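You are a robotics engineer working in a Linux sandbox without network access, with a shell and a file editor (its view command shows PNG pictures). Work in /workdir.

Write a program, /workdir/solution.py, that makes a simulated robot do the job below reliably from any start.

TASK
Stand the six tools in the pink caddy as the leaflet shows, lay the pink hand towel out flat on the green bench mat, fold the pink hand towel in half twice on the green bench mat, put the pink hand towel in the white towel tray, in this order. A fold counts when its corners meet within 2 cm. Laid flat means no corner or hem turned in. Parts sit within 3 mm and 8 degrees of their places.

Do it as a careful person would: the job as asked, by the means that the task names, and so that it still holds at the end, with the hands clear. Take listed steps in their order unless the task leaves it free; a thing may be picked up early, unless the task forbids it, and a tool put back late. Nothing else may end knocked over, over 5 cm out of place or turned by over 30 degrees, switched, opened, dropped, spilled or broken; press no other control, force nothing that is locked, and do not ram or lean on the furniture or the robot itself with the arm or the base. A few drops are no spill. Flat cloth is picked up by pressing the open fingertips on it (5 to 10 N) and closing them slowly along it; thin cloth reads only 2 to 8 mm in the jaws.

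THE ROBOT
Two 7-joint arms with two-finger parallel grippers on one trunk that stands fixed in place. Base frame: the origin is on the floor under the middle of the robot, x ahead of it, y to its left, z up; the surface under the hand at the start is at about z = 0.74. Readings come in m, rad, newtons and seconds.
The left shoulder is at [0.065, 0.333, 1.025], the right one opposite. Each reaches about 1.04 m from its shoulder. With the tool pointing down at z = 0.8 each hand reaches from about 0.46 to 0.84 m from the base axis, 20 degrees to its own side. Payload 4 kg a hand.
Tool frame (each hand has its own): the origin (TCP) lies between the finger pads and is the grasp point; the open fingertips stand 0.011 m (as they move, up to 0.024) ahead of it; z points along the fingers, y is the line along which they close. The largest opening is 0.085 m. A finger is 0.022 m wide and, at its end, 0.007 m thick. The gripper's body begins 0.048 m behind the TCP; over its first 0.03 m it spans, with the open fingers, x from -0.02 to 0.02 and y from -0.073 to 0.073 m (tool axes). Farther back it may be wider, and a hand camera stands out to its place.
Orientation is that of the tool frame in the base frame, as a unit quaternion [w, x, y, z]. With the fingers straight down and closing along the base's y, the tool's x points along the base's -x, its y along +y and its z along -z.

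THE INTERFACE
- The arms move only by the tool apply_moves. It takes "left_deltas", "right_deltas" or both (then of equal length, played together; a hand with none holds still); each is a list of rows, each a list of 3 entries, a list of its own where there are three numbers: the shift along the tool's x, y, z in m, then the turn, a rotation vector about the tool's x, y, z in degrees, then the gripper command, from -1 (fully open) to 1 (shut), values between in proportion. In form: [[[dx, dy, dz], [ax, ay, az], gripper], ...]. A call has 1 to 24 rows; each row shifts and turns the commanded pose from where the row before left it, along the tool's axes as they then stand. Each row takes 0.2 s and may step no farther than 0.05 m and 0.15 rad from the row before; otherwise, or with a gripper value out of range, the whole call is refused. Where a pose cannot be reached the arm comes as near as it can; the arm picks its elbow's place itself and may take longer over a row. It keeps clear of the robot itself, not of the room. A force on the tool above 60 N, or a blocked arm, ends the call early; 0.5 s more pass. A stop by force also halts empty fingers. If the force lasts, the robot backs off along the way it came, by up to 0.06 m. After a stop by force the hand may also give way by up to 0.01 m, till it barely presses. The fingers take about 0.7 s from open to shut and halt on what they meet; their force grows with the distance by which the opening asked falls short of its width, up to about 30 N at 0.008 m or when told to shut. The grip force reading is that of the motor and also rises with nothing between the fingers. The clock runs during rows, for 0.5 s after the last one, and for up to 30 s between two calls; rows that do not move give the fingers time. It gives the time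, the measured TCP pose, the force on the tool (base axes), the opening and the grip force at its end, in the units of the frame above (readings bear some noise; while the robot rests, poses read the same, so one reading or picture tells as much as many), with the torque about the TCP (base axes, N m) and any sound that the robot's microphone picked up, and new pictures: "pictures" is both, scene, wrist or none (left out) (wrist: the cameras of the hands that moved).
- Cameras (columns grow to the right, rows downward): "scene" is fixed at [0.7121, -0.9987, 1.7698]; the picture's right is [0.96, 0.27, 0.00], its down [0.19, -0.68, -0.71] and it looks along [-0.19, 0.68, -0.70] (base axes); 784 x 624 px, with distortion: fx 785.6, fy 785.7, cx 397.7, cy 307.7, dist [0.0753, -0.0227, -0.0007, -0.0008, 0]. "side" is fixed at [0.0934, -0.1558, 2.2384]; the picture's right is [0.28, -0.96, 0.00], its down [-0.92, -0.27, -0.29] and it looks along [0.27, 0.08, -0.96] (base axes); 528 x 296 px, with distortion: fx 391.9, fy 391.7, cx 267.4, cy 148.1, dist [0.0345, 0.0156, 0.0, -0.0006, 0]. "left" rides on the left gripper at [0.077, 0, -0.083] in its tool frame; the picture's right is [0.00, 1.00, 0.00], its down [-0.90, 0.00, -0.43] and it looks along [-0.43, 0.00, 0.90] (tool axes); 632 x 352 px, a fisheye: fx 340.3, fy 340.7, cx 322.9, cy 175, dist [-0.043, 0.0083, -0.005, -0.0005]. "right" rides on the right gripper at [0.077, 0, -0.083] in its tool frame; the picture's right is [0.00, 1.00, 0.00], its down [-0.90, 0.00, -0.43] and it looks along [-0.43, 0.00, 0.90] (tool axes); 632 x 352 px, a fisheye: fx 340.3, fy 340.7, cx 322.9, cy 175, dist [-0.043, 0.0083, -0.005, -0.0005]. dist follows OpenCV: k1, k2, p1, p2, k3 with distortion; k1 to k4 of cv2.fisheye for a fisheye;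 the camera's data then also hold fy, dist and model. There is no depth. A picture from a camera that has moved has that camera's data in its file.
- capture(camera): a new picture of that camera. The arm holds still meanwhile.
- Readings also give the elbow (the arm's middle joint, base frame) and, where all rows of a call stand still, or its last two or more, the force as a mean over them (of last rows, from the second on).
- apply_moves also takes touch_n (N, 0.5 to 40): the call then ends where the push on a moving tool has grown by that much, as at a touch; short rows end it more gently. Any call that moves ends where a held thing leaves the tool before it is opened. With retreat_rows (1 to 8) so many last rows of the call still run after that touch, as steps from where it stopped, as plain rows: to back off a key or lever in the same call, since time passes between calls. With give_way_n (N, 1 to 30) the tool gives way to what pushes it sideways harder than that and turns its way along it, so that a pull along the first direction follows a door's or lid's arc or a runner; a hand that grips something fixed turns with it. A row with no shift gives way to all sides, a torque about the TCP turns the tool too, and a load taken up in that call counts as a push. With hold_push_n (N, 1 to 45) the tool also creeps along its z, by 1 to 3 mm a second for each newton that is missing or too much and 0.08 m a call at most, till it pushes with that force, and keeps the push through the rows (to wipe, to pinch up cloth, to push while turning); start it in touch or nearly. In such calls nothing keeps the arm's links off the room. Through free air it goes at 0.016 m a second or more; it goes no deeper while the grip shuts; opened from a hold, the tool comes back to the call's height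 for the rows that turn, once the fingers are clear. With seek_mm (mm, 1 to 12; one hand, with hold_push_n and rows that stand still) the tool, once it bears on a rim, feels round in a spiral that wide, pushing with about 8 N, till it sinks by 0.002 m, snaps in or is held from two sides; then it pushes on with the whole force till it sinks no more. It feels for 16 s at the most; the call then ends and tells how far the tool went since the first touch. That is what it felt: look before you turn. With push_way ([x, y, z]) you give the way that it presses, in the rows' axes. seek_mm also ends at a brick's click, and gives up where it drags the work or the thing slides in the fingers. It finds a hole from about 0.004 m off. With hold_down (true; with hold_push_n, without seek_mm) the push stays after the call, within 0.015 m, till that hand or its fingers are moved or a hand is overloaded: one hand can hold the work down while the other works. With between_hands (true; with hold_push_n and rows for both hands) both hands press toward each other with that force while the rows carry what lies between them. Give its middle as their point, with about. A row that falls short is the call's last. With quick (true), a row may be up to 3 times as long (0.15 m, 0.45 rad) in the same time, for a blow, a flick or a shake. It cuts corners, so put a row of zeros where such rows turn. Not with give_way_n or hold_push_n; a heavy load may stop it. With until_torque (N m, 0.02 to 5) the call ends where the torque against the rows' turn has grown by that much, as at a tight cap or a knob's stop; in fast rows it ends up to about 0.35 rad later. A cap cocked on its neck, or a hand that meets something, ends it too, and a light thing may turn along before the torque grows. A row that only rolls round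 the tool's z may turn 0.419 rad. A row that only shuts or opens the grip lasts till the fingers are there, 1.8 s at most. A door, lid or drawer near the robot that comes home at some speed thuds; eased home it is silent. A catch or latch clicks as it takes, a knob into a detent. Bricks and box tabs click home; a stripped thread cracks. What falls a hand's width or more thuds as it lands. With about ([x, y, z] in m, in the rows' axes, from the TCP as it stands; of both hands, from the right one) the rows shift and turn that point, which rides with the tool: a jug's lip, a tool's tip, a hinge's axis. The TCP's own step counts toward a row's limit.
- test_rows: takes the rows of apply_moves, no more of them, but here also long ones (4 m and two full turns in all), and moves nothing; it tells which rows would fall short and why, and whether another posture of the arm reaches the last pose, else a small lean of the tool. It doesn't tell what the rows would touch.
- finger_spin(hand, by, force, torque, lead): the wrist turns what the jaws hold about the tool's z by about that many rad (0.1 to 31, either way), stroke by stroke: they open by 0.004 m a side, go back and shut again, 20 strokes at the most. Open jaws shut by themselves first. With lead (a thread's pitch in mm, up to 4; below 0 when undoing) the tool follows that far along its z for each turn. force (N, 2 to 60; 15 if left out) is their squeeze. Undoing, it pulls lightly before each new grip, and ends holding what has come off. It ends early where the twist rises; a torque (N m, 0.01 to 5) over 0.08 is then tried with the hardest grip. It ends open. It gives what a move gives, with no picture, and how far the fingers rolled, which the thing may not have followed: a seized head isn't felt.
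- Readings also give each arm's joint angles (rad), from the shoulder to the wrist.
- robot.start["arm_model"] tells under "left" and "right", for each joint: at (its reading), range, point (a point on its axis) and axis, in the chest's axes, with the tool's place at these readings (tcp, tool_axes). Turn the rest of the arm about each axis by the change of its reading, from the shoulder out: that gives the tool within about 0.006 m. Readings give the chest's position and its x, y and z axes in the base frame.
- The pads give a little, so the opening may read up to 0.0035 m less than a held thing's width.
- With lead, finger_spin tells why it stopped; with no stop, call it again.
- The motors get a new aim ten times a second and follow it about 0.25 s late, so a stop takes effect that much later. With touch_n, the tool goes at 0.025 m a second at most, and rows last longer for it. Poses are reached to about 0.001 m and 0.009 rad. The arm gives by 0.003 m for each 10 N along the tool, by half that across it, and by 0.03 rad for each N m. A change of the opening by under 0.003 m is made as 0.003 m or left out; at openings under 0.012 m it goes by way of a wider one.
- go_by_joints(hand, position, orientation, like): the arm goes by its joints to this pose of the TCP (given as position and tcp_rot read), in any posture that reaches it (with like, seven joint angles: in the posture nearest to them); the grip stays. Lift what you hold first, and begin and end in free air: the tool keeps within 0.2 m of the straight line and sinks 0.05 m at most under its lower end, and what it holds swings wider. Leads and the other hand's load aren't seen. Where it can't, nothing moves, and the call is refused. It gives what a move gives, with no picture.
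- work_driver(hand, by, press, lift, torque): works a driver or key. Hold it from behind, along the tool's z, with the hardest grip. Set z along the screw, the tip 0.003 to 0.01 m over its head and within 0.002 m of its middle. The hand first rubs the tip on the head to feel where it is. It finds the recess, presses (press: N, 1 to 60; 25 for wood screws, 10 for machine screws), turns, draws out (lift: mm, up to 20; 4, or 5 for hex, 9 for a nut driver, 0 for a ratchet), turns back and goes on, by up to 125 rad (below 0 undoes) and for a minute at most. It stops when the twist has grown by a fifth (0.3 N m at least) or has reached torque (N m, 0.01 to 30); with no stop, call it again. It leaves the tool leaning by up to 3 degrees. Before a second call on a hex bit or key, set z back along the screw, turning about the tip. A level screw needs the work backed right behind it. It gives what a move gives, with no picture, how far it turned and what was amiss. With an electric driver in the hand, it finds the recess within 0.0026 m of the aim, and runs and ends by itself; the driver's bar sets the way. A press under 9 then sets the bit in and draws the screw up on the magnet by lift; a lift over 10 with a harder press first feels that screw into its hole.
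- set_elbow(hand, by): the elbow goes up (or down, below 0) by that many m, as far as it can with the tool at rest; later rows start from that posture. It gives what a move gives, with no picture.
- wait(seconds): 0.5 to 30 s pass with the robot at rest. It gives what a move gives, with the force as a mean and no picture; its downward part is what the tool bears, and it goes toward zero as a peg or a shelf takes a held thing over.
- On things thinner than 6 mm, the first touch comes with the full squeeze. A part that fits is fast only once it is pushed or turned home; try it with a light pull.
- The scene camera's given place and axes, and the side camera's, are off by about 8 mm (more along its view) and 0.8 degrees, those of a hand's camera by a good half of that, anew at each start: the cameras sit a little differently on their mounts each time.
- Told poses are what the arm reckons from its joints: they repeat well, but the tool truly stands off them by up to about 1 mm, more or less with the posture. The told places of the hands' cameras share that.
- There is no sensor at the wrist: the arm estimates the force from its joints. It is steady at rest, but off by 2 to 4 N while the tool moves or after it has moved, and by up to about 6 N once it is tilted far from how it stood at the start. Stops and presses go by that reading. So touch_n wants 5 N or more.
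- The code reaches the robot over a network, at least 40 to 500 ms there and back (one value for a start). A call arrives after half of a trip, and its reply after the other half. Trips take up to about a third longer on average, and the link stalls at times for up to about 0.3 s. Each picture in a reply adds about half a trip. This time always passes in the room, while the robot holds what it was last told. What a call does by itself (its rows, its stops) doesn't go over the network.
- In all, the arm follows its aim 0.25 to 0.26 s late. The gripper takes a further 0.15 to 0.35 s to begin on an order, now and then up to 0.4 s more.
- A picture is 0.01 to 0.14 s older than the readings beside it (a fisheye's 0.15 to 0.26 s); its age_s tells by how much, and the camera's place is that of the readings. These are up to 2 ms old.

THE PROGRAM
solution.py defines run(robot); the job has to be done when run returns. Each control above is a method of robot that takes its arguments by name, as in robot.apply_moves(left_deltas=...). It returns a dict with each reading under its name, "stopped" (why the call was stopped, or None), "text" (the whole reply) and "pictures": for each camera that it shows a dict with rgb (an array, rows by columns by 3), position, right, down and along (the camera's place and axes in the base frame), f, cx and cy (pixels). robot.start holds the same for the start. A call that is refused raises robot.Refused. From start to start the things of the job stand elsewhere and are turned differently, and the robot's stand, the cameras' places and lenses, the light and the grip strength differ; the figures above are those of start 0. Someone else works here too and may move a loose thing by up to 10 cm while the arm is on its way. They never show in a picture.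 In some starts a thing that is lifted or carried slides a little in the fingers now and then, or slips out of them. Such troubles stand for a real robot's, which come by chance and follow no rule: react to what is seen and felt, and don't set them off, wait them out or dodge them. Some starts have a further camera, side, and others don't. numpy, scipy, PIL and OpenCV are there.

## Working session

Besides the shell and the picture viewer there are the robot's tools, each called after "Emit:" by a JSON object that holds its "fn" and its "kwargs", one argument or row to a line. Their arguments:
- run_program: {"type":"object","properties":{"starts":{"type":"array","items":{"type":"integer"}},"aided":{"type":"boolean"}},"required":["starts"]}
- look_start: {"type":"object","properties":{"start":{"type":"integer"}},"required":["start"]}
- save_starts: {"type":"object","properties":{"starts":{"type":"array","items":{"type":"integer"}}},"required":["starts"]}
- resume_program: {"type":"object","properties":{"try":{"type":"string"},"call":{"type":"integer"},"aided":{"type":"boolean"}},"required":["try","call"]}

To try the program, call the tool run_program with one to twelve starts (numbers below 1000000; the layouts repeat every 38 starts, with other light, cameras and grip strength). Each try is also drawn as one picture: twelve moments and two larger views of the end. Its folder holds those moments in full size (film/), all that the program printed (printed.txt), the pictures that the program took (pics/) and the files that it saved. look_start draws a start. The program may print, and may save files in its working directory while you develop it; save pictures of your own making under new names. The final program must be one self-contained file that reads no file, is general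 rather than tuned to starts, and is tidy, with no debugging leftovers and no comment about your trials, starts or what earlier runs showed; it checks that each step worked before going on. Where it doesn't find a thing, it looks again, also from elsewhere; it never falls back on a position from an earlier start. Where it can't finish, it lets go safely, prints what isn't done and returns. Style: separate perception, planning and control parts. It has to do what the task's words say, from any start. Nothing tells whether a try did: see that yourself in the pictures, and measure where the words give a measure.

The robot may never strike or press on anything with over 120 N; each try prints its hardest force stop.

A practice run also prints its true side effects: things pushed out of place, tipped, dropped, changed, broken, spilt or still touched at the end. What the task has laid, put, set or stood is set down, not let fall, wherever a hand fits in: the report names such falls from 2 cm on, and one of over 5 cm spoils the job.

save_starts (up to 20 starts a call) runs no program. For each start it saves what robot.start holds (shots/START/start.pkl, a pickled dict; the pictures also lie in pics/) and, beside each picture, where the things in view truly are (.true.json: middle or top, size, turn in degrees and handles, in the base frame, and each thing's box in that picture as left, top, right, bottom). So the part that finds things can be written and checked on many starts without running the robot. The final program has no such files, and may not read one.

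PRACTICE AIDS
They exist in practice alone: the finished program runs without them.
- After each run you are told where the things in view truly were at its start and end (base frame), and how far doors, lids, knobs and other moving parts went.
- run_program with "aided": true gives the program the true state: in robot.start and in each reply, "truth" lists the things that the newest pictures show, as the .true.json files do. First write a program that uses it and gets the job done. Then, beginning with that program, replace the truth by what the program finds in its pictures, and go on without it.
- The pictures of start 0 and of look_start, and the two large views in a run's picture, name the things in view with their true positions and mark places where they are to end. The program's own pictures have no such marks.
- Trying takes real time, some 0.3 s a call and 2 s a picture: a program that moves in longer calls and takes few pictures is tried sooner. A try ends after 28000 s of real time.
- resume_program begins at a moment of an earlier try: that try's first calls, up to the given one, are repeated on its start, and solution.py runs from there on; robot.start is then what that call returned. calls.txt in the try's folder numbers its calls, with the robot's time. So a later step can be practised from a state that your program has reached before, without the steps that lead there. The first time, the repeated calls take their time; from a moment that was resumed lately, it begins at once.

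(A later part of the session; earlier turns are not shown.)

```bash
cd /workdir && sed -n 1,130p src/c_find.py; cat runs/075_start853953/printed.txt; ls runs/075_start853953/pics
```

```text
# ---------------------------------------------------------------- finding things


class Chart:
    """A grid over a part of the bench; rows run along x, columns along y."""

    def __init__(self, low, high, cell):
        self.low, self.cell = np.array(low[:2], float), cell
        self.xy = np.moveaxis(np.mgrid[low[0]:high[0]:cell, low[1]:high[1]:cell], 0, -1)

    def index(self, xy):
        """Column and row of places on the bench."""
        return ((np.asarray(xy)[..., :2] - self.low) / self.cell)[..., ::-1]

    def place(self, index):
        return self.low + np.asarray(index, float)[..., ::-1] * self.cell

    def shows(self, views, colours, z):
        points = at_height(self.xy, z)
        return np.max([view.shows(colour, points) for view in views for colour in colours], axis=0)


def bench_chart(mat, cell):
    return Chart(mat.p[:2] + [BENCH_FRONT - 0.02, -0.75], mat.p[:2] + [0.26, 0.63], cell)


def off_footprint(shape, pose, xy):
    """How far places on the bench lie outside an upright thing's footprint; below 0 inside."""
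    solid = shape.solids[0]
    return (pose.to_local(at_height(xy, 0.0))[..., :2] @ solid.normals[:-2, :2].T - solid.offsets[:-2]).max(axis=-1)


def best_stamp(shape, evidence, chart, yaws, band, ring):
    """Where the footprint has most evidence in a band inside its rim and least in a ring outside.

    Gives the pose and the difference of the two means.
    """
    count = math.ceil((np.linalg.norm(shape.footprint, axis=1).max() + ring) / chart.cell)
    stamp = np.moveaxis(np.mgrid[-count:count + 1, -count:count + 1], 0, -1) * chart.cell
    best = (None, -np.inf)
    for yaw in yaws:
        depth = off_footprint(shape, upright((0, 0), 0, yaw), stamp)
        inside, outside = ramp(depth, -band, 0, chart.cell), ramp(depth, 0, ring, chart.cell)
        kernel = (inside / inside.sum() - outside / outside.sum()).astype(np.float32)
        score = cv2.filter2D(evidence.astype(np.float32), -1, kernel, borderType=cv2.BORDER_CONSTANT)
        cell = np.unravel_index(score.argmax(), score.shape)
        if score[cell] > best[1]:
            best = (upright(chart.xy[cell], BENCH_Z, yaw), float(score[cell]))
    return best


def find_mat(views, yaws=(0,)):
    chart = Chart((0.0, -0.8), (1.2, 0.8), 0.005)
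    pose, score = best_stamp(MAT, chart.shows(views, ("mat", "towel"), BENCH_Z), chart, yaws, 0.06, 0.04)
    return pose if score > 0.2 else None


def find_holder(shape, views, things):
    """The caddy or the board; its holes tell which way round it stands."""
    chart = bench_chart(things[MAT], 0.004)
    evidence = chart.shows(views, [shape.solids[0].colour], BENCH_Z + 0.7 * shape.height)
    pose, score = best_stamp(shape, evidence, chart, range(0, 180, 4), 0.025, 0.02)
    if score < 0.25:
        return None
    fits = [track(shape, pose @ Pose(np.zeros(3), rot("z", turn)), views, things, (12, 8, 5, 3, 2), (0.01, 0.01, 0.1))
            for turn in (0, 180)]
    pose, fit = max(fits, key=lambda found: found[1].met)
    return pose if fit.share > 0.25 else None


def shows_both_ends(view, shape, pose):
    ends = np.outer([-1, 1], [shape.footprint[:, 0].max() + 0.01, 0, 0]) + UP * shape.height
    return view.covers(pose.to_world(ends)).min() > 0.5


def find_tray(view, mat):
    """The tray, by the thin bright line of its rim."""
    chart = bench_chart(mat, 0.0025)
    _, saturation, light = view.image_tones
    ridge = cv2.morphologyEx(np.log(light), cv2.MORPH_TOPHAT, np.ones((7, 7), np.uint8))
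    ridge = np.minimum(ridge / 0.1, 1.0) * (saturation < 0.15) * (light > 0.7) * view.usable
    evidence = sample(ridge.astype(np.float32), view.project(at_height(chart.xy, BENCH_Z + TRAY.height)))
    pose, score = best_stamp(TRAY, evidence, chart, np.arange(-90, 90, 1.5), 0.004, 0.012)
    return pose if score > 0.25 else None


def likeness(tool, feet, axis, views):
    """How well the views show a tool with its foot at each of these places and its top along the axis."""
    score = {solid.colour: np.zeros(len(feet)) for solid in tool.solids}
    count = {solid.colour: np.zeros(len(feet)) for solid in tool.solids}
    for view in views:
        front = view.pose.p - feet - axis * tool.height / 2
        front = unit(front - (front @ axis)[:, None] * axis)
        side = np.cross(axis, front)
        for solid in tool.solids:
            near, far = solid.offsets[:-2].min(), np.linalg.norm(solid.corners[:, :2], axis=1).max() + 0.004
            probes = [(feet + z * axis + near * front, [feet + z * axis + sign * far * side for sign in (-1, 1)], 1)
                      for z in np.arange(solid.z0 + 0.004, solid.z1, 0.008)]
            if solid is tool.solids[-1]:
                top = feet + tool.height * axis
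                probes.append((top, [top - far * front + 0.003 * axis], 3))
            for inside, outside, weight in probes:
                beside = np.mean([view.shows(solid.colour, p) for p in outside], axis=0) * (solid.colour != "white")
                score[solid.colour] += weight * view.shows(solid.colour, inside) * (1 - 0.7 * beside)
                count[solid.colour] += weight * view.covers(inside)
    shares = [score[colour] / (count[colour] + 1) for colour in score]
    return (np.mean(shares, axis=0) + np.min(shares, axis=0)) / 2


def tool_guesses(tool, views, things):
    """Poses worth a closer look: in either socket, standing loose, lying."""
    guesses = [socket(tool, holder, things[holder]) for holder in (BOARD, CADDY) if holder in things]
    xy = bench_chart(things[MAT], 0.003).xy.reshape(-1, 2)
    key = [solid for solid in tool.solids if solid.colour != "white"][-1]
    stances = [[upright((0, 0), BENCH_Z, 0)], [lying(tool, (0, 0), bearing) for bearing in range(0, 360, 12)]]
    for poses in stances:
        spots = at_height(xy, poses[0].to_world(key.centre)[2])
        shown = np.mean([view.shows(key.colour, spots) for view in views], axis=0)
        spots = spots[shown > 0.55 - 0.1 * min(len(views), 3)]
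        spots = spots[::len(spots) * len(poses) // 20000 + 1]
        if len(spots):
            feet = [spots - pose.R @ key.centre for pose in poses]
            scores = np.array([likeness(tool, f, pose.R[:, 2], views) for f, pose in zip(feet, poses)])
            k, i = np.unravel_index(scores.argmax(), scores.shape)
            turns = [0] if len(poses) > 1 or tool.symmetry == ROUND else range(0, tool.symmetry, tool.symmetry // 8)
            if scores[k, i] > 0.2:
                guesses += [Pose(feet[k][i], poses[k].R @ rot("z", turn)) for turn in turns]
    return guesses
Stopped, as the caddy was not found. Not done: standing the almond oil bottle in the caddy; standing the shine block in the caddy; standing the dusting brush in the caddy; standing the glass nail file in the caddy; standing the balm stick in the caddy; standing the corrector pen in the caddy; laying the towel out flat; folding it twice; putting it in the tray.
000_left.json
000_left.png
000_right.json
000_right.png
000_scene.json
000_scene.png
000_side.json
000_side.png
005_left.json
005_left.png
008_left.json
008_left.png
011_left.json
011_left.png
014_left.json
014_left.png
017_left.json
017_left.png
020_left.json
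020_left.png
```

```bash
cd /workdir && cp solution.py sol_078.py && grep -c "hooks\|pickle\|truth" solution.py; shuf -i 1000-999999 -n 12 | tee /tmp/starts078 | tr '\n' ' '
```

```text
0
41660 489735 669029 726580 796136 839663 175607 711807 865397 552445 281898 14049 
```

Emit:
{"fn": "run_program", "kwargs": {
  "starts": [41660,489735,669029,726580,796136,839663,175607,711807,865397,552445]
}}

```text
start 41660: the program ran to its end; ended at 809 s after 276 calls; force stops 0; side effects: none; picture: runs/078_start41660/film.png
truly, at the start (base frame, m): manicure caddy middle [0.592, 0.485, 0.76], turned -60.0 degrees; almond oil bottle middle [0.356, 0.526, 0.78], turned 89.0 degrees; shine block middle [0.432, 0.415, 0.789], turned -88.0 degrees; glass nail file middle [0.43, 0.455, 0.806], turned -88.0 degrees; dusting brush middle [0.352, 0.409, 0.789], turned 175.0 degrees; corrector pen middle [0.429, 0.537, 0.8], turned -88.0 degrees; balm stick middle [0.426, 0.577, 0.781], turned -88.0 degrees; pink hand towel middle [0.574, 0.147, 0.759], its own corners [[0.567, 0.175, 0.743], [0.518, 0.071, 0.743], [0.723, 0.109, 0.743], [0.606, 0.261, 0.751]], 34% lying open; green bench mat top [0.538, 0.18, 0.74], turned -90.0 degrees; towel tray top [0.509, -0.12, 0.744], turned -83.0 degrees; left manicure caddy parts board middle [0.428, 0.517, 0.752], turned -88.0 degrees; white towel tray middle [0.509, -0.12, 0.755], turned -83.0 degrees
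truly, at the end (base frame, m): manicure caddy middle [0.592, 0.485, 0.76], turned -60.0 degrees; almond oil bottle middle [0.544, 0.567, 0.792], turned 89.0 degrees; shine block middle [0.565, 0.532, 0.797], turned -60.0 degrees; glass nail file middle [0.584, 0.5, 0.815], turned -60.0 degrees; dusting brush middle [0.601, 0.47, 0.802], turned -180.0 degrees; corrector pen middle [0.621, 0.438, 0.808], turned -60.0 degrees; balm stick middle [0.64, 0.403, 0.789], turned -60.0 degrees; pink hand towel middle [0.507, -0.129, 0.757], its own corners [[0.41, -0.085, 0.747], [0.417, -0.079, 0.767], [0.417, -0.073, 0.757], [0.419, -0.073, 0.75]], 26% lying open; green bench mat top [0.538, 0.18, 0.74], turned -90.0 degrees; towel tray top [0.509, -0.12, 0.744], turned -83.0 degrees; left manicure caddy parts board middle [0.428, 0.517, 0.752], turned -88.0 degrees; white towel tray middle [0.509, -0.12, 0.755], turned -83.0 degrees

start 489735: the program ran to its end; ended at 0 s after 0 calls; force stops 0; side effects: none; picture: runs/078_start489735/film.png
truly, at the start (base frame, m): manicure caddy middle [0.787, -0.335, 0.76], turned -127.0 degrees; almond oil bottle middle [0.65, -0.186, 0.784], turned -128.0 degrees; shine block middle [0.6, -0.249, 0.789], turned -128.0 degrees; glass nail file middle [0.625, -0.218, 0.806], turned -128.0 degrees; dusting brush middle [0.766, -0.169, 0.789], turned -9.0 degrees; corrector pen middle [0.677, -0.154, 0.8], turned -128.0 degrees; balm stick middle [0.7, -0.122, 0.781], turned -128.0 degrees; pink hand towel middle [0.499, -0.595, 0.758], its own corners [[0.511, -0.566, 0.743], [0.397, -0.595, 0.744], [0.561, -0.73, 0.743], [0.662, -0.585, 0.745]], 41% lying open; green bench mat top [0.508, -0.536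, 0.74], turned -135.0 degrees; towel tray top [0.32, -0.715, 0.744], turned -158.0 degrees; white towel tray middle [0.32, -0.715, 0.755], turned -158.0 degrees; left manicure caddy parts board middle [0.663, -0.169, 0.752], turned -128.0 degrees; manicure caddy leaflet middle [0.779, -0.765, 0.873], turned -154.0 degrees
truly, at the end (base frame, m): manicure caddy middle [0.787, -0.335, 0.76], turned -127.0 degrees; almond oil bottle middle [0.65, -0.186, 0.784], turned -128.0 degrees; shine block middle [0.6, -0.249, 0.789], turned -128.0 degrees; glass nail file middle [0.625, -0.218, 0.806], turned -128.0 degrees; dusting brush middle [0.766, -0.169, 0.789], turned -9.0 degrees; corrector pen middle [0.677, -0.154, 0.8], turned -128.0 degrees; balm stick middle [0.7, -0.122, 0.781], turned -128.0 degrees; pink hand towel middle [0.499, -0.595, 0.758], its own corners [[0.511, -0.566, 0.743], [0.397, -0.595, 0.744], [0.561, -0.73, 0.743], [0.662, -0.585, 0.745]], 41% lying open; green bench mat top [0.508, -0.536, 0.74], turned -135.0 degrees; towel tray top [0.32, -0.715, 0.744], turned -158.0 degrees; white towel tray middle [0.32, -0.715, 0.755], turned -158.0 degrees; left manicure caddy parts board middle [0.663, -0.169, 0.752], turned -128.0 degrees; manicure caddy leaflet middle [0.779, -0.765, 0.873], turned -154.0 degrees
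Stopped, as the bench stands at a slant, where only one hand reaches the mat. Not done: standing the almond oil bottle in the caddy; standing the shine block in the caddy; standing the dusting brush in the caddy; standing the glass nail file in the caddy; standing the balm stick in the caddy; standing the corrector pen in the caddy; laying the towel out flat; folding it twice; putting it in the tray.

start 669029: the program ran to its end; ended at 724 s after 298 calls; force stops 0; side effects: none; picture: runs/078_start669029/film.png
truly, at the start (base frame, m): manicure caddy middle [0.704, 0.212, 0.76], turned -62.0 degrees; almond oil bottle middle [0.503, 0.072, 0.78], turned 151.0 degrees; shine block middle [0.565, 0.293, 0.785], turned -59.0 degrees; glass nail file middle [0.508, 0.148, 0.806], turned -90.0 degrees; dusting brush middle [0.449, 0.173, 0.789], turned 29.0 degrees; corrector pen middle [0.509, 0.23, 0.8], turned -90.0 degrees; balm stick middle [0.508, 0.27, 0.781], turned -90.0 degrees; pink hand towel middle [0.581, -0.135, 0.756], its own corners [[0.567, -0.107, 0.743], [0.521, -0.209, 0.743], [0.729, -0.183, 0.743], [0.679, 0.009, 0.745]], 47% lying open; green bench mat top [0.638, -0.12, 0.74], turned -90.0 degrees; towel tray top [0.624, -0.375, 0.744], turned -110.0 degrees; left manicure caddy parts board middle [0.508, 0.21, 0.752], turned -90.0 degrees; white towel tray middle [0.624, -0.375, 0.755], turned -110.0 degrees
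truly, at the end (base frame, m): manicure caddy middle [0.704, 0.212, 0.76], turned -62.0 degrees; almond oil bottle middle [0.659, 0.296, 0.792], turned 149.0 degrees; shine block middle [0.678, 0.261, 0.797], turned 29.0 degrees; glass nail file middle [0.694, 0.227, 0.815], turned -62.0 degrees; dusting brush middle [0.713, 0.197, 0.802], turned -2.0 degrees; corrector pen middle [0.732, 0.165, 0.808], turned -62.0 degrees; balm stick middle [0.749, 0.129, 0.789], turned -62.0 degrees; pink hand towel middle [0.619, -0.382, 0.757], its own corners [[0.722, -0.346, 0.752], [0.719, -0.34, 0.757], [0.715, -0.35, 0.773], [0.718, -0.35, 0.747]], 26% lying open; green bench mat top [0.638, -0.12, 0.74], turned -90.0 degrees; towel tray top [0.624, -0.375, 0.744], turned -110.0 degrees; left manicure caddy parts board middle [0.507, 0.21, 0.752], turned -90.0 degrees; white towel tray middle [0.624, -0.375, 0.755], turned -110.0 degrees

start 726580: the program ran to its end; ended at 653 s after 264 calls; force stops 0; side effects: none; picture: runs/078_start726580/film.png
truly, at the start (base frame, m): manicure caddy middle [0.5, 0.222, 0.76], turned 86.0 degrees; almond oil bottle middle [0.308, 0.189, 0.784], turned -90.0 degrees; shine block middle [0.248, 0.203, 0.785], turned 133.0 degrees; glass nail file middle [0.308, 0.148, 0.806], turned -90.0 degrees; dusting brush middle [0.368, 0.261, 0.789], turned -24.0 degrees; corrector pen middle [0.309, 0.23, 0.8], turned -90.0 degrees; balm stick middle [0.308, 0.27, 0.781], turned -90.0 degrees; pink hand towel middle [0.37, -0.181, 0.758], its own corners [[0.367, -0.139, 0.743], [0.286, -0.239, 0.743], [0.471, -0.261, 0.755], [0.497, -0.067, 0.744]], 40% lying open; green bench mat top [0.438, -0.12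, 0.74], turned -90.0 degrees; towel tray top [0.415, -0.416, 0.744], turned -62.0 degrees; left manicure caddy parts board middle [0.308, 0.21, 0.752], turned -90.0 degrees; white towel tray middle [0.415, -0.416, 0.755], turned -62.0 degrees; manicure caddy leaflet middle [0.788, -0.12, 0.873], turned -72.0 degrees
truly, at the end (base frame, m): manicure caddy middle [0.5, 0.222, 0.76], turned 86.0 degrees; almond oil bottle middle [0.493, 0.128, 0.792], turned -94.0 degrees; shine block middle [0.496, 0.168, 0.797], turned 86.0 degrees; glass nail file middle [0.498, 0.205, 0.815], turned -94.0 degrees; dusting brush middle [0.501, 0.239, 0.802], turned -35.0 degrees; corrector pen middle [0.505, 0.279, 0.808], turned -34.0 degrees; balm stick middle [0.506, 0.316, 0.789], turned -94.0 degrees; pink hand towel middle [0.42, -0.426, 0.757], its own corners [[0.317, -0.415, 0.747], [0.319, -0.402, 0.765], [0.314, -0.396, 0.757], [0.318, -0.398, 0.751]], 26% lying open; green bench mat top [0.438, -0.12, 0.74], turned -90.0 degrees; towel tray top [0.415, -0.418, 0.744], turned -62.0 degrees; left manicure caddy parts board middle [0.308, 0.21, 0.752], turned -90.0 degrees; white towel tray middle [0.415, -0.418, 0.755], turned -62.0 degrees

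start 796136: the program ran to its end; ended at 678 s after 290 calls; force stops 0; side effects: none; picture: runs/078_start796136/film.png
truly, at the start (base frame, m): manicure caddy middle [0.576, 0.248, 0.76], turned 39.0 degrees; almond oil bottle middle [0.406, 0.182, 0.784], turned -89.0 degrees; shine block middle [0.348, 0.15, 0.785], turned -50.0 degrees; glass nail file middle [0.407, 0.141, 0.806], turned -89.0 degrees; dusting brush middle [0.365, 0.338, 0.789], turned 154.0 degrees; corrector pen middle [0.407, 0.223, 0.8], turned -89.0 degrees; balm stick middle [0.405, 0.263, 0.781], turned -89.0 degrees; pink hand towel middle [0.451, -0.117, 0.76], its own corners [[0.443, -0.09, 0.743], [0.394, -0.196, 0.743], [0.594, -0.131, 0.746], [0.452, -0.004, 0.765]], 33% lying open; green bench mat top [0.538, -0.12, 0.74], turned -90.0 degrees; towel tray top [0.534, -0.489, 0.744], turned -86.0 degrees; left manicure caddy parts board middle [0.406, 0.203, 0.752], turned -89.0 degrees
truly, at the end (base frame, m): manicure caddy middle [0.567, 0.245, 0.76], turned 38.0 degrees; almond oil bottle middle [0.492, 0.187, 0.792], turned -80.0 degrees; shine block middle [0.523, 0.212, 0.797], turned -52.0 degrees; glass nail file middle [0.553, 0.234, 0.815], turned -142.0 degrees; dusting brush middle [0.581, 0.256, 0.802], turned 157.0 degrees; corrector pen middle [0.613, 0.278, 0.808], turned -82.0 degrees; balm stick middle [0.642, 0.302, 0.789], turned -143.0 degrees; pink hand towel middle [0.531, -0.494, 0.756], its own corners [[0.611, -0.422, 0.751], [0.607, -0.413, 0.757], [0.602, -0.428, 0.766], [0.613, -0.43, 0.747]], 27% lying open; green bench mat top [0.538, -0.12, 0.74], turned -90.0 degrees; towel tray top [0.534, -0.489, 0.744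], turned -86.0 degrees; left manicure caddy parts board middle [0.406, 0.203, 0.752], turned -89.0 degrees; white towel tray middle [0.534, -0.489, 0.755], turned -86.0 degrees

start 839663: the program ran to its end; ended at 574 s after 264 calls; force stops 0; side effects: none; picture: runs/078_start839663/film.png
truly, at the start (base frame, m): manicure caddy middle [0.702, 0.353, 0.76], turned -82.0 degrees; almond oil bottle middle [0.614, 0.15, 0.78], turned 170.0 degrees; shine block middle [0.589, 0.211, 0.789], turned -80.0 degrees; glass nail file middle [0.582, 0.251, 0.806], turned -80.0 degrees; dusting brush middle [0.525, 0.283, 0.789], turned 67.0 degrees; corrector pen middle [0.569, 0.332, 0.8], turned -80.0 degrees; balm stick middle [0.561, 0.371, 0.781], turned -80.0 degrees; pink hand towel middle [0.681, -0.09, 0.757], its own corners [[0.661, -0.065, 0.743], [0.657, -0.187, 0.743], [0.841, -0.097, 0.743], [0.716, 0.069, 0.745]], 43% lying open; green bench mat top [0.688, -0.07, 0.74], turned -90.0 degrees; towel tray top [0.675, -0.316, 0.744], turned -67.0 degrees; left manicure caddy parts board middle [0.571, 0.312, 0.752], turned -80.0 degrees; white towel tray middle [0.675, -0.316, 0.755], turned -67.0 degrees
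truly, at the end (base frame, m): manicure caddy middle [0.7, 0.358, 0.76], turned -82.0 degrees; almond oil bottle middle [0.687, 0.452, 0.792], turned 178.0 degrees; shine block middle [0.693, 0.413, 0.797], turned -82.0 degrees; glass nail file middle [0.697, 0.376, 0.815], turned -82.0 degrees; dusting brush middle [0.702, 0.341, 0.802], turned 38.0 degrees; corrector pen middle [0.709, 0.304, 0.808], turned -82.0 degrees; balm stick middle [0.713, 0.265, 0.789], turned -82.0 degrees; pink hand towel middle [0.675, -0.321, 0.757], its own corners [[0.73, -0.229, 0.751], [0.732, -0.227, 0.759], [0.73, -0.238, 0.768], [0.737, -0.237, 0.747]], 27% lying open; green bench mat top [0.688, -0.07, 0.74], turned -90.0 degrees; towel tray top [0.675, -0.316, 0.744], turned -67.0 degrees; left manicure caddy parts board middle [0.571, 0.312, 0.752], turned -80.0 degrees; white towel tray middle [0.675, -0.316, 0.755], turned -67.0 degrees

start 175607: the program ran to its end; ended at 630 s after 265 calls; force stops 0; side effects: none; picture: runs/078_start175607/film.png
truly, at the start (base frame, m): manicure caddy middle [0.706, 0.374, 0.76], turned -50.0 degrees; almond oil bottle middle [0.541, 0.294, 0.78], turned 35.0 degrees; shine block middle [0.495, 0.347, 0.789], turned -82.0 degrees; glass nail file middle [0.489, 0.387, 0.806], turned -82.0 degrees; dusting brush middle [0.567, 0.494, 0.789], turned 76.0 degrees; corrector pen middle [0.48, 0.468, 0.8], turned -82.0 degrees; balm stick middle [0.473, 0.508, 0.781], turned -82.0 degrees; pink hand towel middle [0.633, 0.079, 0.757], its own corners [[0.625, 0.111, 0.743], [0.565, 0.012, 0.743], [0.759, 0.027, 0.743], [0.741, 0.203, 0.744]], 40% lying open; green bench mat top [0.638, 0.08, 0.74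], turned -90.0 degrees; towel tray top [0.565, -0.244, 0.744], turned -91.0 degrees; left manicure caddy parts board middle [0.481, 0.448, 0.752], turned -82.0 degrees
truly, at the end (base frame, m): manicure caddy middle [0.698, 0.367, 0.76], turned -52.0 degrees; almond oil bottle middle [0.64, 0.442, 0.792], turned 41.0 degrees; shine block middle [0.665, 0.41, 0.797], turned -52.0 degrees; glass nail file middle [0.687, 0.381, 0.815], turned -52.0 degrees; dusting brush middle [0.709, 0.354, 0.802], turned 68.0 degrees; corrector pen middle [0.734, 0.325, 0.808], turned -52.0 degrees; balm stick middle [0.757, 0.293, 0.789], turned -50.0 degrees; pink hand towel middle [0.563, -0.255, 0.757], its own corners [[0.643, -0.187, 0.753], [0.657, -0.199, 0.753], [0.654, -0.198, 0.766], [0.649, -0.2, 0.748]], 26% lying open; green bench mat top [0.638, 0.08, 0.74], turned -90.0 degrees; towel tray top [0.565, -0.244, 0.744], turned -91.0 degrees; white towel tray middle [0.565, -0.244, 0.755], turned -91.0 degrees; left manicure caddy parts board middle [0.482, 0.449, 0.752], turned -82.0 degrees

start 711807: the program ran to its end; ended at 0 s after 0 calls; force stops 0; side effects: none; picture: runs/078_start711807/film.png
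truly, at the start (base frame, m): manicure caddy middle [0.787, -0.335, 0.76], turned -127.0 degrees; almond oil bottle middle [0.65, -0.186, 0.784], turned -128.0 degrees; shine block middle [0.6, -0.249, 0.789], turned -128.0 degrees; glass nail file middle [0.625, -0.218, 0.806], turned -128.0 degrees; dusting brush middle [0.766, -0.169, 0.789], turned -9.0 degrees; corrector pen middle [0.677, -0.154, 0.8], turned -128.0 degrees; balm stick middle [0.7, -0.122, 0.781], turned -128.0 degrees; pink hand towel middle [0.499, -0.595, 0.758], its own corners [[0.511, -0.566, 0.743], [0.397, -0.595, 0.744], [0.561, -0.73, 0.743], [0.662, -0.585, 0.745]], 41% lying open; green bench mat top [0.508, -0.536, 0.74], turned -135.0 degrees; towel tray top [0.32, -0.715, 0.744], turned -158.0 degrees; white towel tray middle [0.32, -0.715, 0.755], turned -158.0 degrees; left manicure caddy parts board middle [0.663, -0.169, 0.752], turned -128.0 degrees; manicure caddy leaflet middle [0.779, -0.765, 0.873], turned -154.0 degrees
truly, at the end (base frame, m): manicure caddy middle [0.787, -0.335, 0.76], turned -127.0 degrees; almond oil bottle middle [0.65, -0.186, 0.784], turned -128.0 degrees; shine block middle [0.6, -0.249, 0.789], turned -128.0 degrees; glass nail file middle [0.625, -0.218, 0.806], turned -128.0 degrees; dusting brush middle [0.766, -0.169, 0.789], turned -9.0 degrees; corrector pen middle [0.677, -0.154, 0.8], turned -128.0 degrees; balm stick middle [0.7, -0.122, 0.781], turned -128.0 degrees; pink hand towel middle [0.499, -0.595, 0.758], its own corners [[0.511, -0.566, 0.743], [0.397, -0.595, 0.744], [0.561, -0.73, 0.743], [0.662, -0.585, 0.745]], 41% lying open; green bench mat top [0.508, -0.536, 0.74], turned -135.0 degrees; towel tray top [0.32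, -0.715, 0.744], turned -158.0 degrees; white towel tray middle [0.32, -0.715, 0.755], turned -158.0 degrees; left manicure caddy parts board middle [0.663, -0.169, 0.752], turned -128.0 degrees; manicure caddy leaflet middle [0.779, -0.765, 0.873], turned -154.0 degrees
Stopped, as the bench stands at a slant, where only one hand reaches the mat. Not done: standing the almond oil bottle in the caddy; standing the shine block in the caddy; standing the dusting brush in the caddy; standing the glass nail file in the caddy; standing the balm stick in the caddy; standing the corrector pen in the caddy; laying the towel out flat; folding it twice; putting it in the tray.

start 865397: the program ran to its end; ended at 265 s after 85 calls; force stops 0; side effects: none; picture: runs/078_start865397/film.png
truly, at the start (base frame, m): manicure caddy middle [0.523, 0.567, 0.76], turned 123.0 degrees; almond oil bottle middle [0.257, 0.461, 0.753], turned 90.0 degrees; shine block middle [0.413, 0.329, 0.785], turned -108.0 degrees; glass nail file middle [0.358, 0.398, 0.806], turned -90.0 degrees; dusting brush middle [0.35, 0.597, 0.789], turned 115.0 degrees; corrector pen middle [0.359, 0.48, 0.8], turned -90.0 degrees; balm stick middle [0.358, 0.52, 0.781], turned -90.0 degrees; pink hand towel middle [0.402, 0.11, 0.759], its own corners [[0.399, 0.152, 0.743], [0.329, 0.046, 0.743], [0.527, -0.002, 0.743], [0.43, 0.203, 0.751]], 37% lying open; green bench mat top [0.488, 0.13, 0.74], turned -90.0 degrees; towel tray top [0.479, -0.223, 0.744], turned -76.0 degrees; left manicure caddy parts board middle [0.358, 0.46, 0.752], turned -90.0 degrees
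truly, at the end (base frame, m): manicure caddy middle [0.523, 0.567, 0.76], turned 123.0 degrees; almond oil bottle middle [0.432, 0.226, 0.753], turned 116.0 degrees; shine block middle [0.413, 0.329, 0.785], turned -108.0 degrees; glass nail file middle [0.358, 0.398, 0.806], turned -90.0 degrees; dusting brush middle [0.35, 0.597, 0.789], turned 115.0 degrees; corrector pen middle [0.359, 0.48, 0.8], turned -90.0 degrees; balm stick middle [0.358, 0.52, 0.781], turned -90.0 degrees; pink hand towel middle [0.402, 0.11, 0.759], its own corners [[0.399, 0.151, 0.743], [0.329, 0.046, 0.743], [0.527, -0.002, 0.743], [0.43, 0.203, 0.751]], 37% lying open; green bench mat top [0.488, 0.13, 0.74], turned -90.0 degrees; towel tray top [0.479, -0.223, 0.744], turned -76.0 degrees; left manicure caddy parts board middle [0.358, 0.46, 0.752], turned -90.0 degrees; white towel tray middle [0.479, -0.223, 0.755], turned -76.0 degrees
Stopped, as the almond oil bottle was not found. Not done: standing the almond oil bottle in the caddy; standing the shine block in the caddy; standing the dusting brush in the caddy; standing the glass nail file in the caddy; standing the balm stick in the caddy; standing the corrector pen in the caddy; laying the towel out flat; folding it twice; putting it in the tray.

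start 552445: the program ran to its end; ended at 733 s after 266 calls; force stops 0; side effects: none; picture: runs/078_start552445/film.png
truly, at the start (base frame, m): manicure caddy middle [0.704, 0.212, 0.76], turned -62.0 degrees; almond oil bottle middle [0.503, 0.072, 0.78], turned 151.0 degrees; shine block middle [0.565, 0.293, 0.785], turned -59.0 degrees; glass nail file middle [0.508, 0.148, 0.806], turned -90.0 degrees; dusting brush middle [0.449, 0.173, 0.789], turned 29.0 degrees; corrector pen middle [0.509, 0.23, 0.8], turned -90.0 degrees; balm stick middle [0.508, 0.27, 0.781], turned -90.0 degrees; pink hand towel middle [0.58, -0.135, 0.756], its own corners [[0.567, -0.108, 0.743], [0.521, -0.209, 0.743], [0.729, -0.183, 0.743], [0.679, 0.009, 0.745]], 47% lying open; green bench mat top [0.638, -0.12, 0.74], turned -90.0 degrees; towel tray top [0.623, -0.375, 0.744], turned -110.0 degrees; left manicure caddy parts board middle [0.508, 0.21, 0.752], turned -90.0 degrees; white towel tray middle [0.623, -0.375, 0.755], turned -110.0 degrees
truly, at the end (base frame, m): manicure caddy middle [0.702, 0.21, 0.76], turned -63.0 degrees; almond oil bottle middle [0.658, 0.295, 0.792], turned 148.0 degrees; shine block middle [0.677, 0.259, 0.797], turned 27.0 degrees; glass nail file middle [0.693, 0.226, 0.815], turned -63.0 degrees; dusting brush middle [0.709, 0.195, 0.802], turned 59.0 degrees; corrector pen middle [0.728, 0.162, 0.808], turned -63.0 degrees; balm stick middle [0.745, 0.127, 0.789], turned -62.0 degrees; pink hand towel middle [0.618, -0.389, 0.758], its own corners [[0.716, -0.366, 0.75], [0.728, -0.358, 0.753], [0.723, -0.364, 0.766], [0.715, -0.377, 0.747]], 27% lying open; green bench mat top [0.638, -0.12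, 0.74], turned -90.0 degrees; towel tray top [0.623, -0.375, 0.744], turned -110.0 degrees; left manicure caddy parts board middle [0.507, 0.211, 0.752], turned -90.0 degrees; white towel tray middle [0.623, -0.375, 0.755], turned -110.0 degrees
```

```bash
cd /workdir && python3 -c "
import numpy as np
C={41660:[[0.41, -0.085], [0.417, -0.079], [0.417, -0.073], [0.419, -0.073]],
669029:[[0.722, -0.346], [0.719, -0.34], [0.715, -0.35], [0.718, -0.35]],
726580:[[0.317, -0.415], [0.319, -0.402], [0.314, -0.396], [0.318, -0.398]],
796136:[[0.611, -0.422], [0.607, -0.413], [0.602, -0.428], [0.613, -0.43]],
839663:[[0.73, -0.229], [0.732, -0.227], [0.73, -0.238], [0.737, -0.237]],
175607:[[0.643, -0.187], [0.657, -0.199], [0.654, -0.198], [0.649, -0.2]],
552445:[[0.716, -0.366], [0.728, -0.358], [0.723, -0.364], [0.715, -0.377]]}
for k,c in C.items():
    c=np.array(c); print(k,k%38,round(1e3*max(np.linalg.norm(a-b) for a in c for b in c),1))
print(865397%38)
"; cat runs/078_start865397/calls.txt | cut -c1-150; ls runs/078_start865397/pics | grep png | tr '\n' ' '; cat src/e_tools.py
```

```text
41660 12 15.0
669029 1 10.8
726580 20 19.2
796136 36 18.0
839663 15 11.2
175607 9 18.4
552445 1 23.0
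23
1 9.5 s go_by_joints
2 18.5 s go_by_joints
3 18.6 s capture
4 25.4 s go_by_joints
5 25.5 s capture
6 31.6 s go_by_joints
7 31.7 s capture
8 36.5 s go_by_joints
9 36.6 s capture
10 40.4 s go_by_joints
11 40.5 s capture
12 42.5 s go_by_joints
13 42.6 s capture
14 46.9 s go_by_joints
15 47.0 s capture
16 51.8 s go_by_joints
17 51.9 s capture
18 69.2 s go_by_joints
19 69.3 s capture
20 70.9 s apply_moves
21 73.1 s apply_moves
22 73.1 s capture
23 75.7 s apply_moves
24 78.2 s apply_moves
25 79.4 s apply_moves
26 81.3 s apply_moves
27 97.6 s go_by_joints
28 99.4 s apply_moves
29 102.7 s apply_moves
30 104.7 s apply_moves
31 106.7 s apply_moves
32 108.2 s apply_moves
33 118.1 s go_by_joints
34 118.2 s capture
35 120.1 s apply_moves
36 124.0 s go_by_joints
37 126.0 s apply_moves
38 126.1 s capture
39 128.6 s apply_moves
40 130.9 s apply_moves
41 132.1 s apply_moves
42 134.8 s apply_moves
43 136.4 s apply_moves
44 142.4 s go_by_joints
45 142.4 s capture
46 149.3 s go_by_joints
47 149.4 s capture
48 152.6 s go_by_joints
49 152.7 s capture
50 157.0 s go_by_joints
51 157.1 s capture
52 161.8 s go_by_joints
53 161.9 s capture
54 172.7 s go_by_joints
55 172.8 s capture
56 177.6 s go_by_joints
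57 177.7 s capture
58 192.2 s go_by_joints
59 192.3 s capture
60 210.6 s go_by_joints
61 210.7 s capture
62 215.2 s go_by_joints
63 215.3 s capture
64 220.1 s go_by_joints
65 220.2 s capture
66 222.5 s go_by_joints
67 222.6 s capture
68 227.3 s go_by_joints
69 227.4 s capture
70 231.8 s go_by_joints
71 231.9 s capture
72 234.1 s apply_moves
73 234.2 s capture
74 238.9 s go_by_joints
75 239.0 s capture
76 243.7 s go_by_joints
77 243.8 s capture
78 247.2 s go_by_joints
79 247.3 s capture
80 252.0 s go_by_joints
81 252.1 s capture
82 257.0 s go_by_joints
83 257.1 s capture
84 264.5 s go_by_joints
85 265.3 s apply_moves
000_left.png 000_right.png 000_scene.png 000_side.png 005_left.png 008_left.png 011_left.png 013_left.png 016_left.png 019_left.png 021_left.png 024_left.png 027_left.png 030_left.png 047_left.png 052_left.png 061_left.png 063_left.png 066_left.png 068_left.png 071_left.png 074_left.png 076_left.png 079_left.png 082_left.png 084_left.png 086_left.png 089_left.png 091_left.png 093_left.png 095_left.png 098_left.png 100_left.png 103_left.png 105_left.png 107_left.png 

# ---------------------------------------------------------------- filling the caddy


class CaddyJob:
    """Stands the tools in the caddy, with the left hand."""

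    hand = "left"

    def __init__(self, bench):
        self.bench, self.rig, self.things = bench, bench.rig, bench.things
        self.seated, self.grip_width, self.opening, self.picked_at = [], 0.0, 0.0, None

    # Finding the things

    def places_to_look(self):
        places = [(0, 0.33, 180), (-0.1, 0.33, 90), (0.1, 0.33, 150),
                  (-0.1, 0.1, 180), (0, 0.48, 90), (0.05, -0.1, 180)]
        return [(self.things[MAT].p + [x, y, 0], yaw) for x, y, yaw in places]

    def find_holders(self):
        """Looks from one place after another till the caddy and the board have each been seen whole."""
        missing, places, yaws = [CADDY, BOARD], self.places_to_look(), [90, 180, 135, 45]
        while missing and places:
            view = self.bench.look_at(self.hand, *places.pop(0), 0.42, 12)
            for shape in list(missing) if view else []:
                pose = find_holder(shape, [view], without(self.things, *TOOLS) | {MAT: self.things[MAT]})
                if pose is None:
                    continue
                self.things[shape] = pose
                if shows_both_ends(view, shape, pose) or not yaws:
                    missing.remove(shape)
                else:
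                    places.insert(0, (pose.p, yaws.pop(0)))
        if missing:
            raise Setback(f"the {missing[0].name} was not found")
        self.things.update({tool: socket(tool, CADDY, self.things[CADDY]) for tool in self.seated})

    def calibrate(self):
        """Finds how the hand's camera sits, from views of the caddy from three sides."""
        for height in (0.25, 0.29):
            views = self.bench.look_round(self.hand, self.things[CADDY].p, (180, 100, 20), height)
            error, poses, fit = calibrate(views, self.things, [CADDY, MAT])
            if len(views) > 1 and fit.share > 0.6:
                self.rig.mount_errors[self.hand] = error
                self.things.update(poses)
                return
            self.find_holders()
        raise Setback("the hand's camera could not be set against the caddy")

    def find_tools(self):
        """Finds the board and all tools that are not yet in the caddy."""
        missing = [tool for tool in TOOLS if tool not in self.seated]
        for tool in missing:
            self.things.pop(tool, None)
        middles = [self.things[BOARD].p, self.things[CADDY].p] + [place for place, _ in self.places_to_look()[:4]]
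        for k, middle in enumerate(middles):
            views = self.bench.look_round(self.hand, middle, (20, 100, 180)[::1 if k % 2 == 0 else -1], 0.33)
            if k == 0:
                board = find_holder(BOARD, views, self.things)
                self.things[BOARD] = self.things[BOARD] if board is None else board
            for tool in list(missing):
                pose = find_tool(tool, views, self.things)
                if pose is not None:
                    self.things[tool] = pose
                    missing.remove(tool)
            if not missing:
                return
        raise GivenUp(f"the {missing[0].name} was not found")

    def scene(self):
        """The things on the bench and the one in the hand."""
        hand = self.rig.pose(self.hand)
        return self.things | {tool: hand @ held for tool, held in self.bench.held[self.hand].items()}

    def is_in(self, holder, tool):
        return tool in self.things and stands_in(tool, self.things[tool], holder, self.things)

    def holder_is_there(self, holder, view, refine=True):
        """Checks that the caddy or the board has not been moved; refines its place and that of the tools in it."""
        pose, fit = track(holder, self.things[holder], [view], self.scene(), leeway=(0.002, 0.002, 0.02))
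        if refine and fit.expected >= 60 and fit.share > 0.4:
            self.things.update({tool: socket(tool, holder, pose) for tool in TOOLS if self.is_in(holder, tool)})
            self.things[holder] = pose
        return fit.expected < 30 or fit.share > (0.25 if refine else 0.08)

    def tool_is_there(self, tool, view, refine=True):
        """Checks that a tool has not been moved, and refines its place."""
        holder = next((holder for holder in (BOARD, CADDY) if self.is_in(holder, tool)), None)
        if refine and holder and not self.holder_is_there(holder, view):
            return False
        pose, fit = track(tool, self.things[tool], [view], self.scene(), leeway=(0.002, 0.002, 0.02))
        plain = fit.expected >= 30 and fit.share > 0.4
        if plain and refine and not holder:
            self.things[tool] = pose
        clarity = seen_at(tool, self.things[tool], view, self.scene())
        return clarity is None or clarity > 0.55 or (plain and np.linalg.norm(pose.p - self.things[tool].p) < 0.004)

    # Handling one tool

    def pick(self, tool, grip):
        bench, rig, hand = self.bench, self.rig, self.hand
        goal, width, self.opening = grip.on(tool, self.things[tool]), grip.width(tool), grip.opening(tool)
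        view = bench.look_at(hand, self.things[tool].to_world(UP * tool.height / 2), wrap(goal.yaw + 180), 0.27)
        loose = [shape for shape in TOOLS if shape not in self.seated]
        if view and not (self.holder_is_there(BOARD, view, refine=False)
                         and all(self.tool_is_there(shape, view, refine=shape is tool) for shape in loose)):
            raise Setback("something has been moved")
        goal = grip.on(tool, self.things[tool])
        top = self.things[tool].to_world(tool.wireframe)[:, 2].max()
        above = top + 0.012 - lowest({gripper(self.opening): ORIGIN}, goal)
        rig.set_fingers([hand], self.opening, rest=0)
        bench.travel(hand, rig.arms[hand].within_reach(goal.raised(above)))
        if not self.tool_is_there(tool, rig.look(hand)):
            raise Setback(f"the {tool.name} has been moved")
        goal = grip.on(tool, self.things[tool])
        rig.glide({hand: [rig.arms[hand].within_reach(goal.raised(above)), goal]}, step=0.005, touch_n=9)
        if rig.pose(hand).p[2] - goal.p[2] > 0.003:
            raise Setback(f"the fingers met something above the {tool.name}")
        rig.grasp(hand, max(0.0, width - 0.01))
        if not (rig.grips(hand, 8) and width * (1 - tool.give) - 0.0037 < rig.width(hand) < width + 0.0015):
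            rig.set_fingers([hand], self.opening)
            bench.rise(hand)
            raise Setback(f"the {tool.name} is not rightly between the pads")
        self.picked_at, self.grip_width = self.things.pop(tool), rig.width(hand)
        centring = goal.R[:, 1] * (goal.R[:, 1] @ (rig.pose(hand).p - goal.p))
        bench.held[hand][tool] = Pose(rig.pose(hand).p, goal.R).inverse() @ self.picked_at.shifted(centring)
        rig.glide({hand: [rig.pose(hand).raised(0.03)]}, step=0.012)

    def look_at_load(self, tool, pushed):
        """Looks how the tool sits in the hand. Gives the view, and whether it showed the tool."""
        rig, hand, load = self.rig, self.hand, self.bench.held[self.hand]
        if rig.width(hand) < self.grip_width - 0.002:
            raise Setback(f"the {tool.name} has slipped out")
        view = rig.look(hand)
        held = find_held(tool, load[tool], rig.pose(hand), view, without(self.things), pushed)
        load[tool] = held or load[tool]
        return view, held is not None

    def release(self, tool):
        bench, rig, hand = self.bench, self.rig, self.hand
        self.things[tool] = rig.pose(hand) @ bench.held[hand].pop(tool)
        rig.set_fingers([hand], self.opening, rows=3)
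        bench.rise(hand)

    def hand_pose(self, tool, pose):
        """Where the hand has to be for the held tool to have this pose."""
        return pose @ self.bench.held[self.hand][tool].inverse()

    def feel_in(self, tool, seat, holder):
        """Lowers the tool to its seat in a socket, feeling round where it meets the rim. True once it is down."""
        rig, hand, depth = self.rig, self.hand, BENCH_Z + holder.height - seat.p[2]

        def height():
            return self.scene()[tool].p[2] - seat.p[2]

        way_down = [self.hand_pose(tool, seat.raised(z)) for z in (depth + 0.005, -0.002)]
        rig.glide({hand: way_down}, step=0.004, touch_n=8)
        if height() < 0.008:
            return True
        down = (rig.pose(hand).R.T @ -UP).tolist()
        rig.set_fingers([hand], None, rows=4, rest=0, hold_push_n=10, seek_mm=4, push_way=down)
        if 0.003 < height() < depth - 0.003:
            rig.glide({hand: [rig.pose(hand).raised(-height() - 0.002)]}, step=0.004, touch_n=12)
        if height() > 0.012:
            return False
        shown = self.look_at_load(tool, pushed=True)[1]
        return shown and height() < 0.012 and self.scene()[tool].R[2, 2] > math.cos(math.radians(6))

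    def lift_out(self, tool, holder):
        """Raises the held tool clear of the caddy or the board."""
        rise = BENCH_Z + holder.height + 0.012 - self.scene()[tool].p[2]
        self.rig.glide({self.hand: [self.rig.pose(self.hand).raised(max(rise, 0.005))]}, step=0.01)

    def seat(self, tool, turn):
        """Stands the held tool in its socket in the caddy."""
        bench, hand = self.bench, self.hand

        def seat():
            return seat_in_caddy(tool, self.things[CADDY], turn)

        for attempt in range(4):
            over = self.hand_pose(tool, seat().raised(SOCKET_DEPTH))
            bench.travel(hand, bench.around(hand).ascent(over, bench.load(hand))[-1])
            if not self.holder_is_there(CADDY, self.look_at_load(tool, attempt > 0)[0]):
                self.find_holders()
                continue
            bench.travel(hand, self.hand_pose(tool, seat().raised(SOCKET_DEPTH + 0.012)))
            if self.holder_is_there(CADDY, self.look_at_load(tool, attempt > 0)[0]):
                if self.feel_in(tool, seat(), CADDY):
                    return self.release(tool)
                self.lift_out(tool, CADDY)
        raise Setback(f"the {tool.name} does not go into its socket")

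    def set_down(self, tool, rest):
        """Sets the held tool down on the bench, or back into the board."""
        bench, rig, hand = self.bench, self.rig, self.hand
        bench.travel(hand, self.hand_pose(tool, rest.raised(0.035)))
        if stands_in(tool, rest, BOARD, self.things):
            self.feel_in(tool, rest, BOARD)
        else:
            rig.glide({hand: [self.hand_pose(tool, rest.raised(-0.003))]}, step=0.003, touch_n=6)
        self.release(tool)

    def confirm_seated(self, tool):
        """Looks whether the tool stands in its socket."""
        self.rig.set_fingers([self.hand], FULL_OPENING, rest=2)
        self.things[tool] = socket(tool, CADDY, self.things[CADDY])
        if not self.tool_is_there(tool, self.rig.look(self.hand)):
            raise Setback(f"the {tool.name} does not stand in its socket")

    def move_on(self, tool, tried):
        """Takes the tool to its socket, or to a place from which it can go there."""
        around = self.bench.around(self.hand, tool)
        plan = plan_seating(around, tool, self.things[tool], tried) or plan_seating(around, tool, self.things[tool])
        if plan is None:
            relay = plan_relay(around, tool, self.things[tool])
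            if relay is None:
                raise Setback(f"the {tool.name} cannot be gripped where it is")
            self.pick(tool, relay[0])
            self.set_down(tool, relay[1])
        else:
            tried.append(plan)
            self.pick(tool, plan[0])
            self.seat(tool, plan[1])
            self.confirm_seated(tool)

    def stand(self, tool):
        tried, trouble = [], None
        for _ in range(7):
            try:
                if trouble or tool not in self.things:
                    self.start_afresh()
                    trouble = None
                if not self.is_in(CADDY, tool):
                    self.move_on(tool, tried)
                if self.is_in(CADDY, tool):
                    return self.seated.append(tool)
            except GivenUp:
                raise
            except Setback as setback:
                trouble = setback
        raise trouble or Setback(f"the {tool.name} did not get to its socket")

    def put_back(self):
        """Sets what is still in the hand down where it came from."""
        held = self.bench.held[self.hand]
        if not self.rig.grips(self.hand):
            held.clear()
        for tool in list(held):
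            self.set_down(tool, self.picked_at)

    def start_afresh(self):
        self.put_back()
        self.bench.rise(self.hand)
        self.find_holders()
        self.find_tools()

    def strays(self):
        """The tools that a look at the filled caddy from the side does not show in it."""
        caddy = self.things[CADDY]
        yaws = sorted((caddy.yaw + 90, caddy.yaw - 90), key=lambda yaw: abs(wrap(yaw - 150))) + [180, 90]
        view = next(filter(None, (self.bench.look_at(self.hand, caddy.p, yaw, 0.27, -10) for yaw in yaws)), None)
        if view is None or not self.holder_is_there(CADDY, view):
            return TOOLS
        return [tool for tool in TOOLS if not self.tool_is_there(tool, view, refine=False)]

    def undone(self):
        return [f"standing the {tool.name} in the caddy" for tool in TOOLS if tool not in self.seated]

    def run(self):
        self.bench.park(other(self.hand))
        self.find_holders()
        self.calibrate()
        self.find_tools()
        for tool in TOOLS:
            self.stand(tool)
        strays = self.strays()
        for tool in strays:
            self.seated.remove(tool)
            del self.things[tool]
        for tool in strays:
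            self.stand(tool)
```

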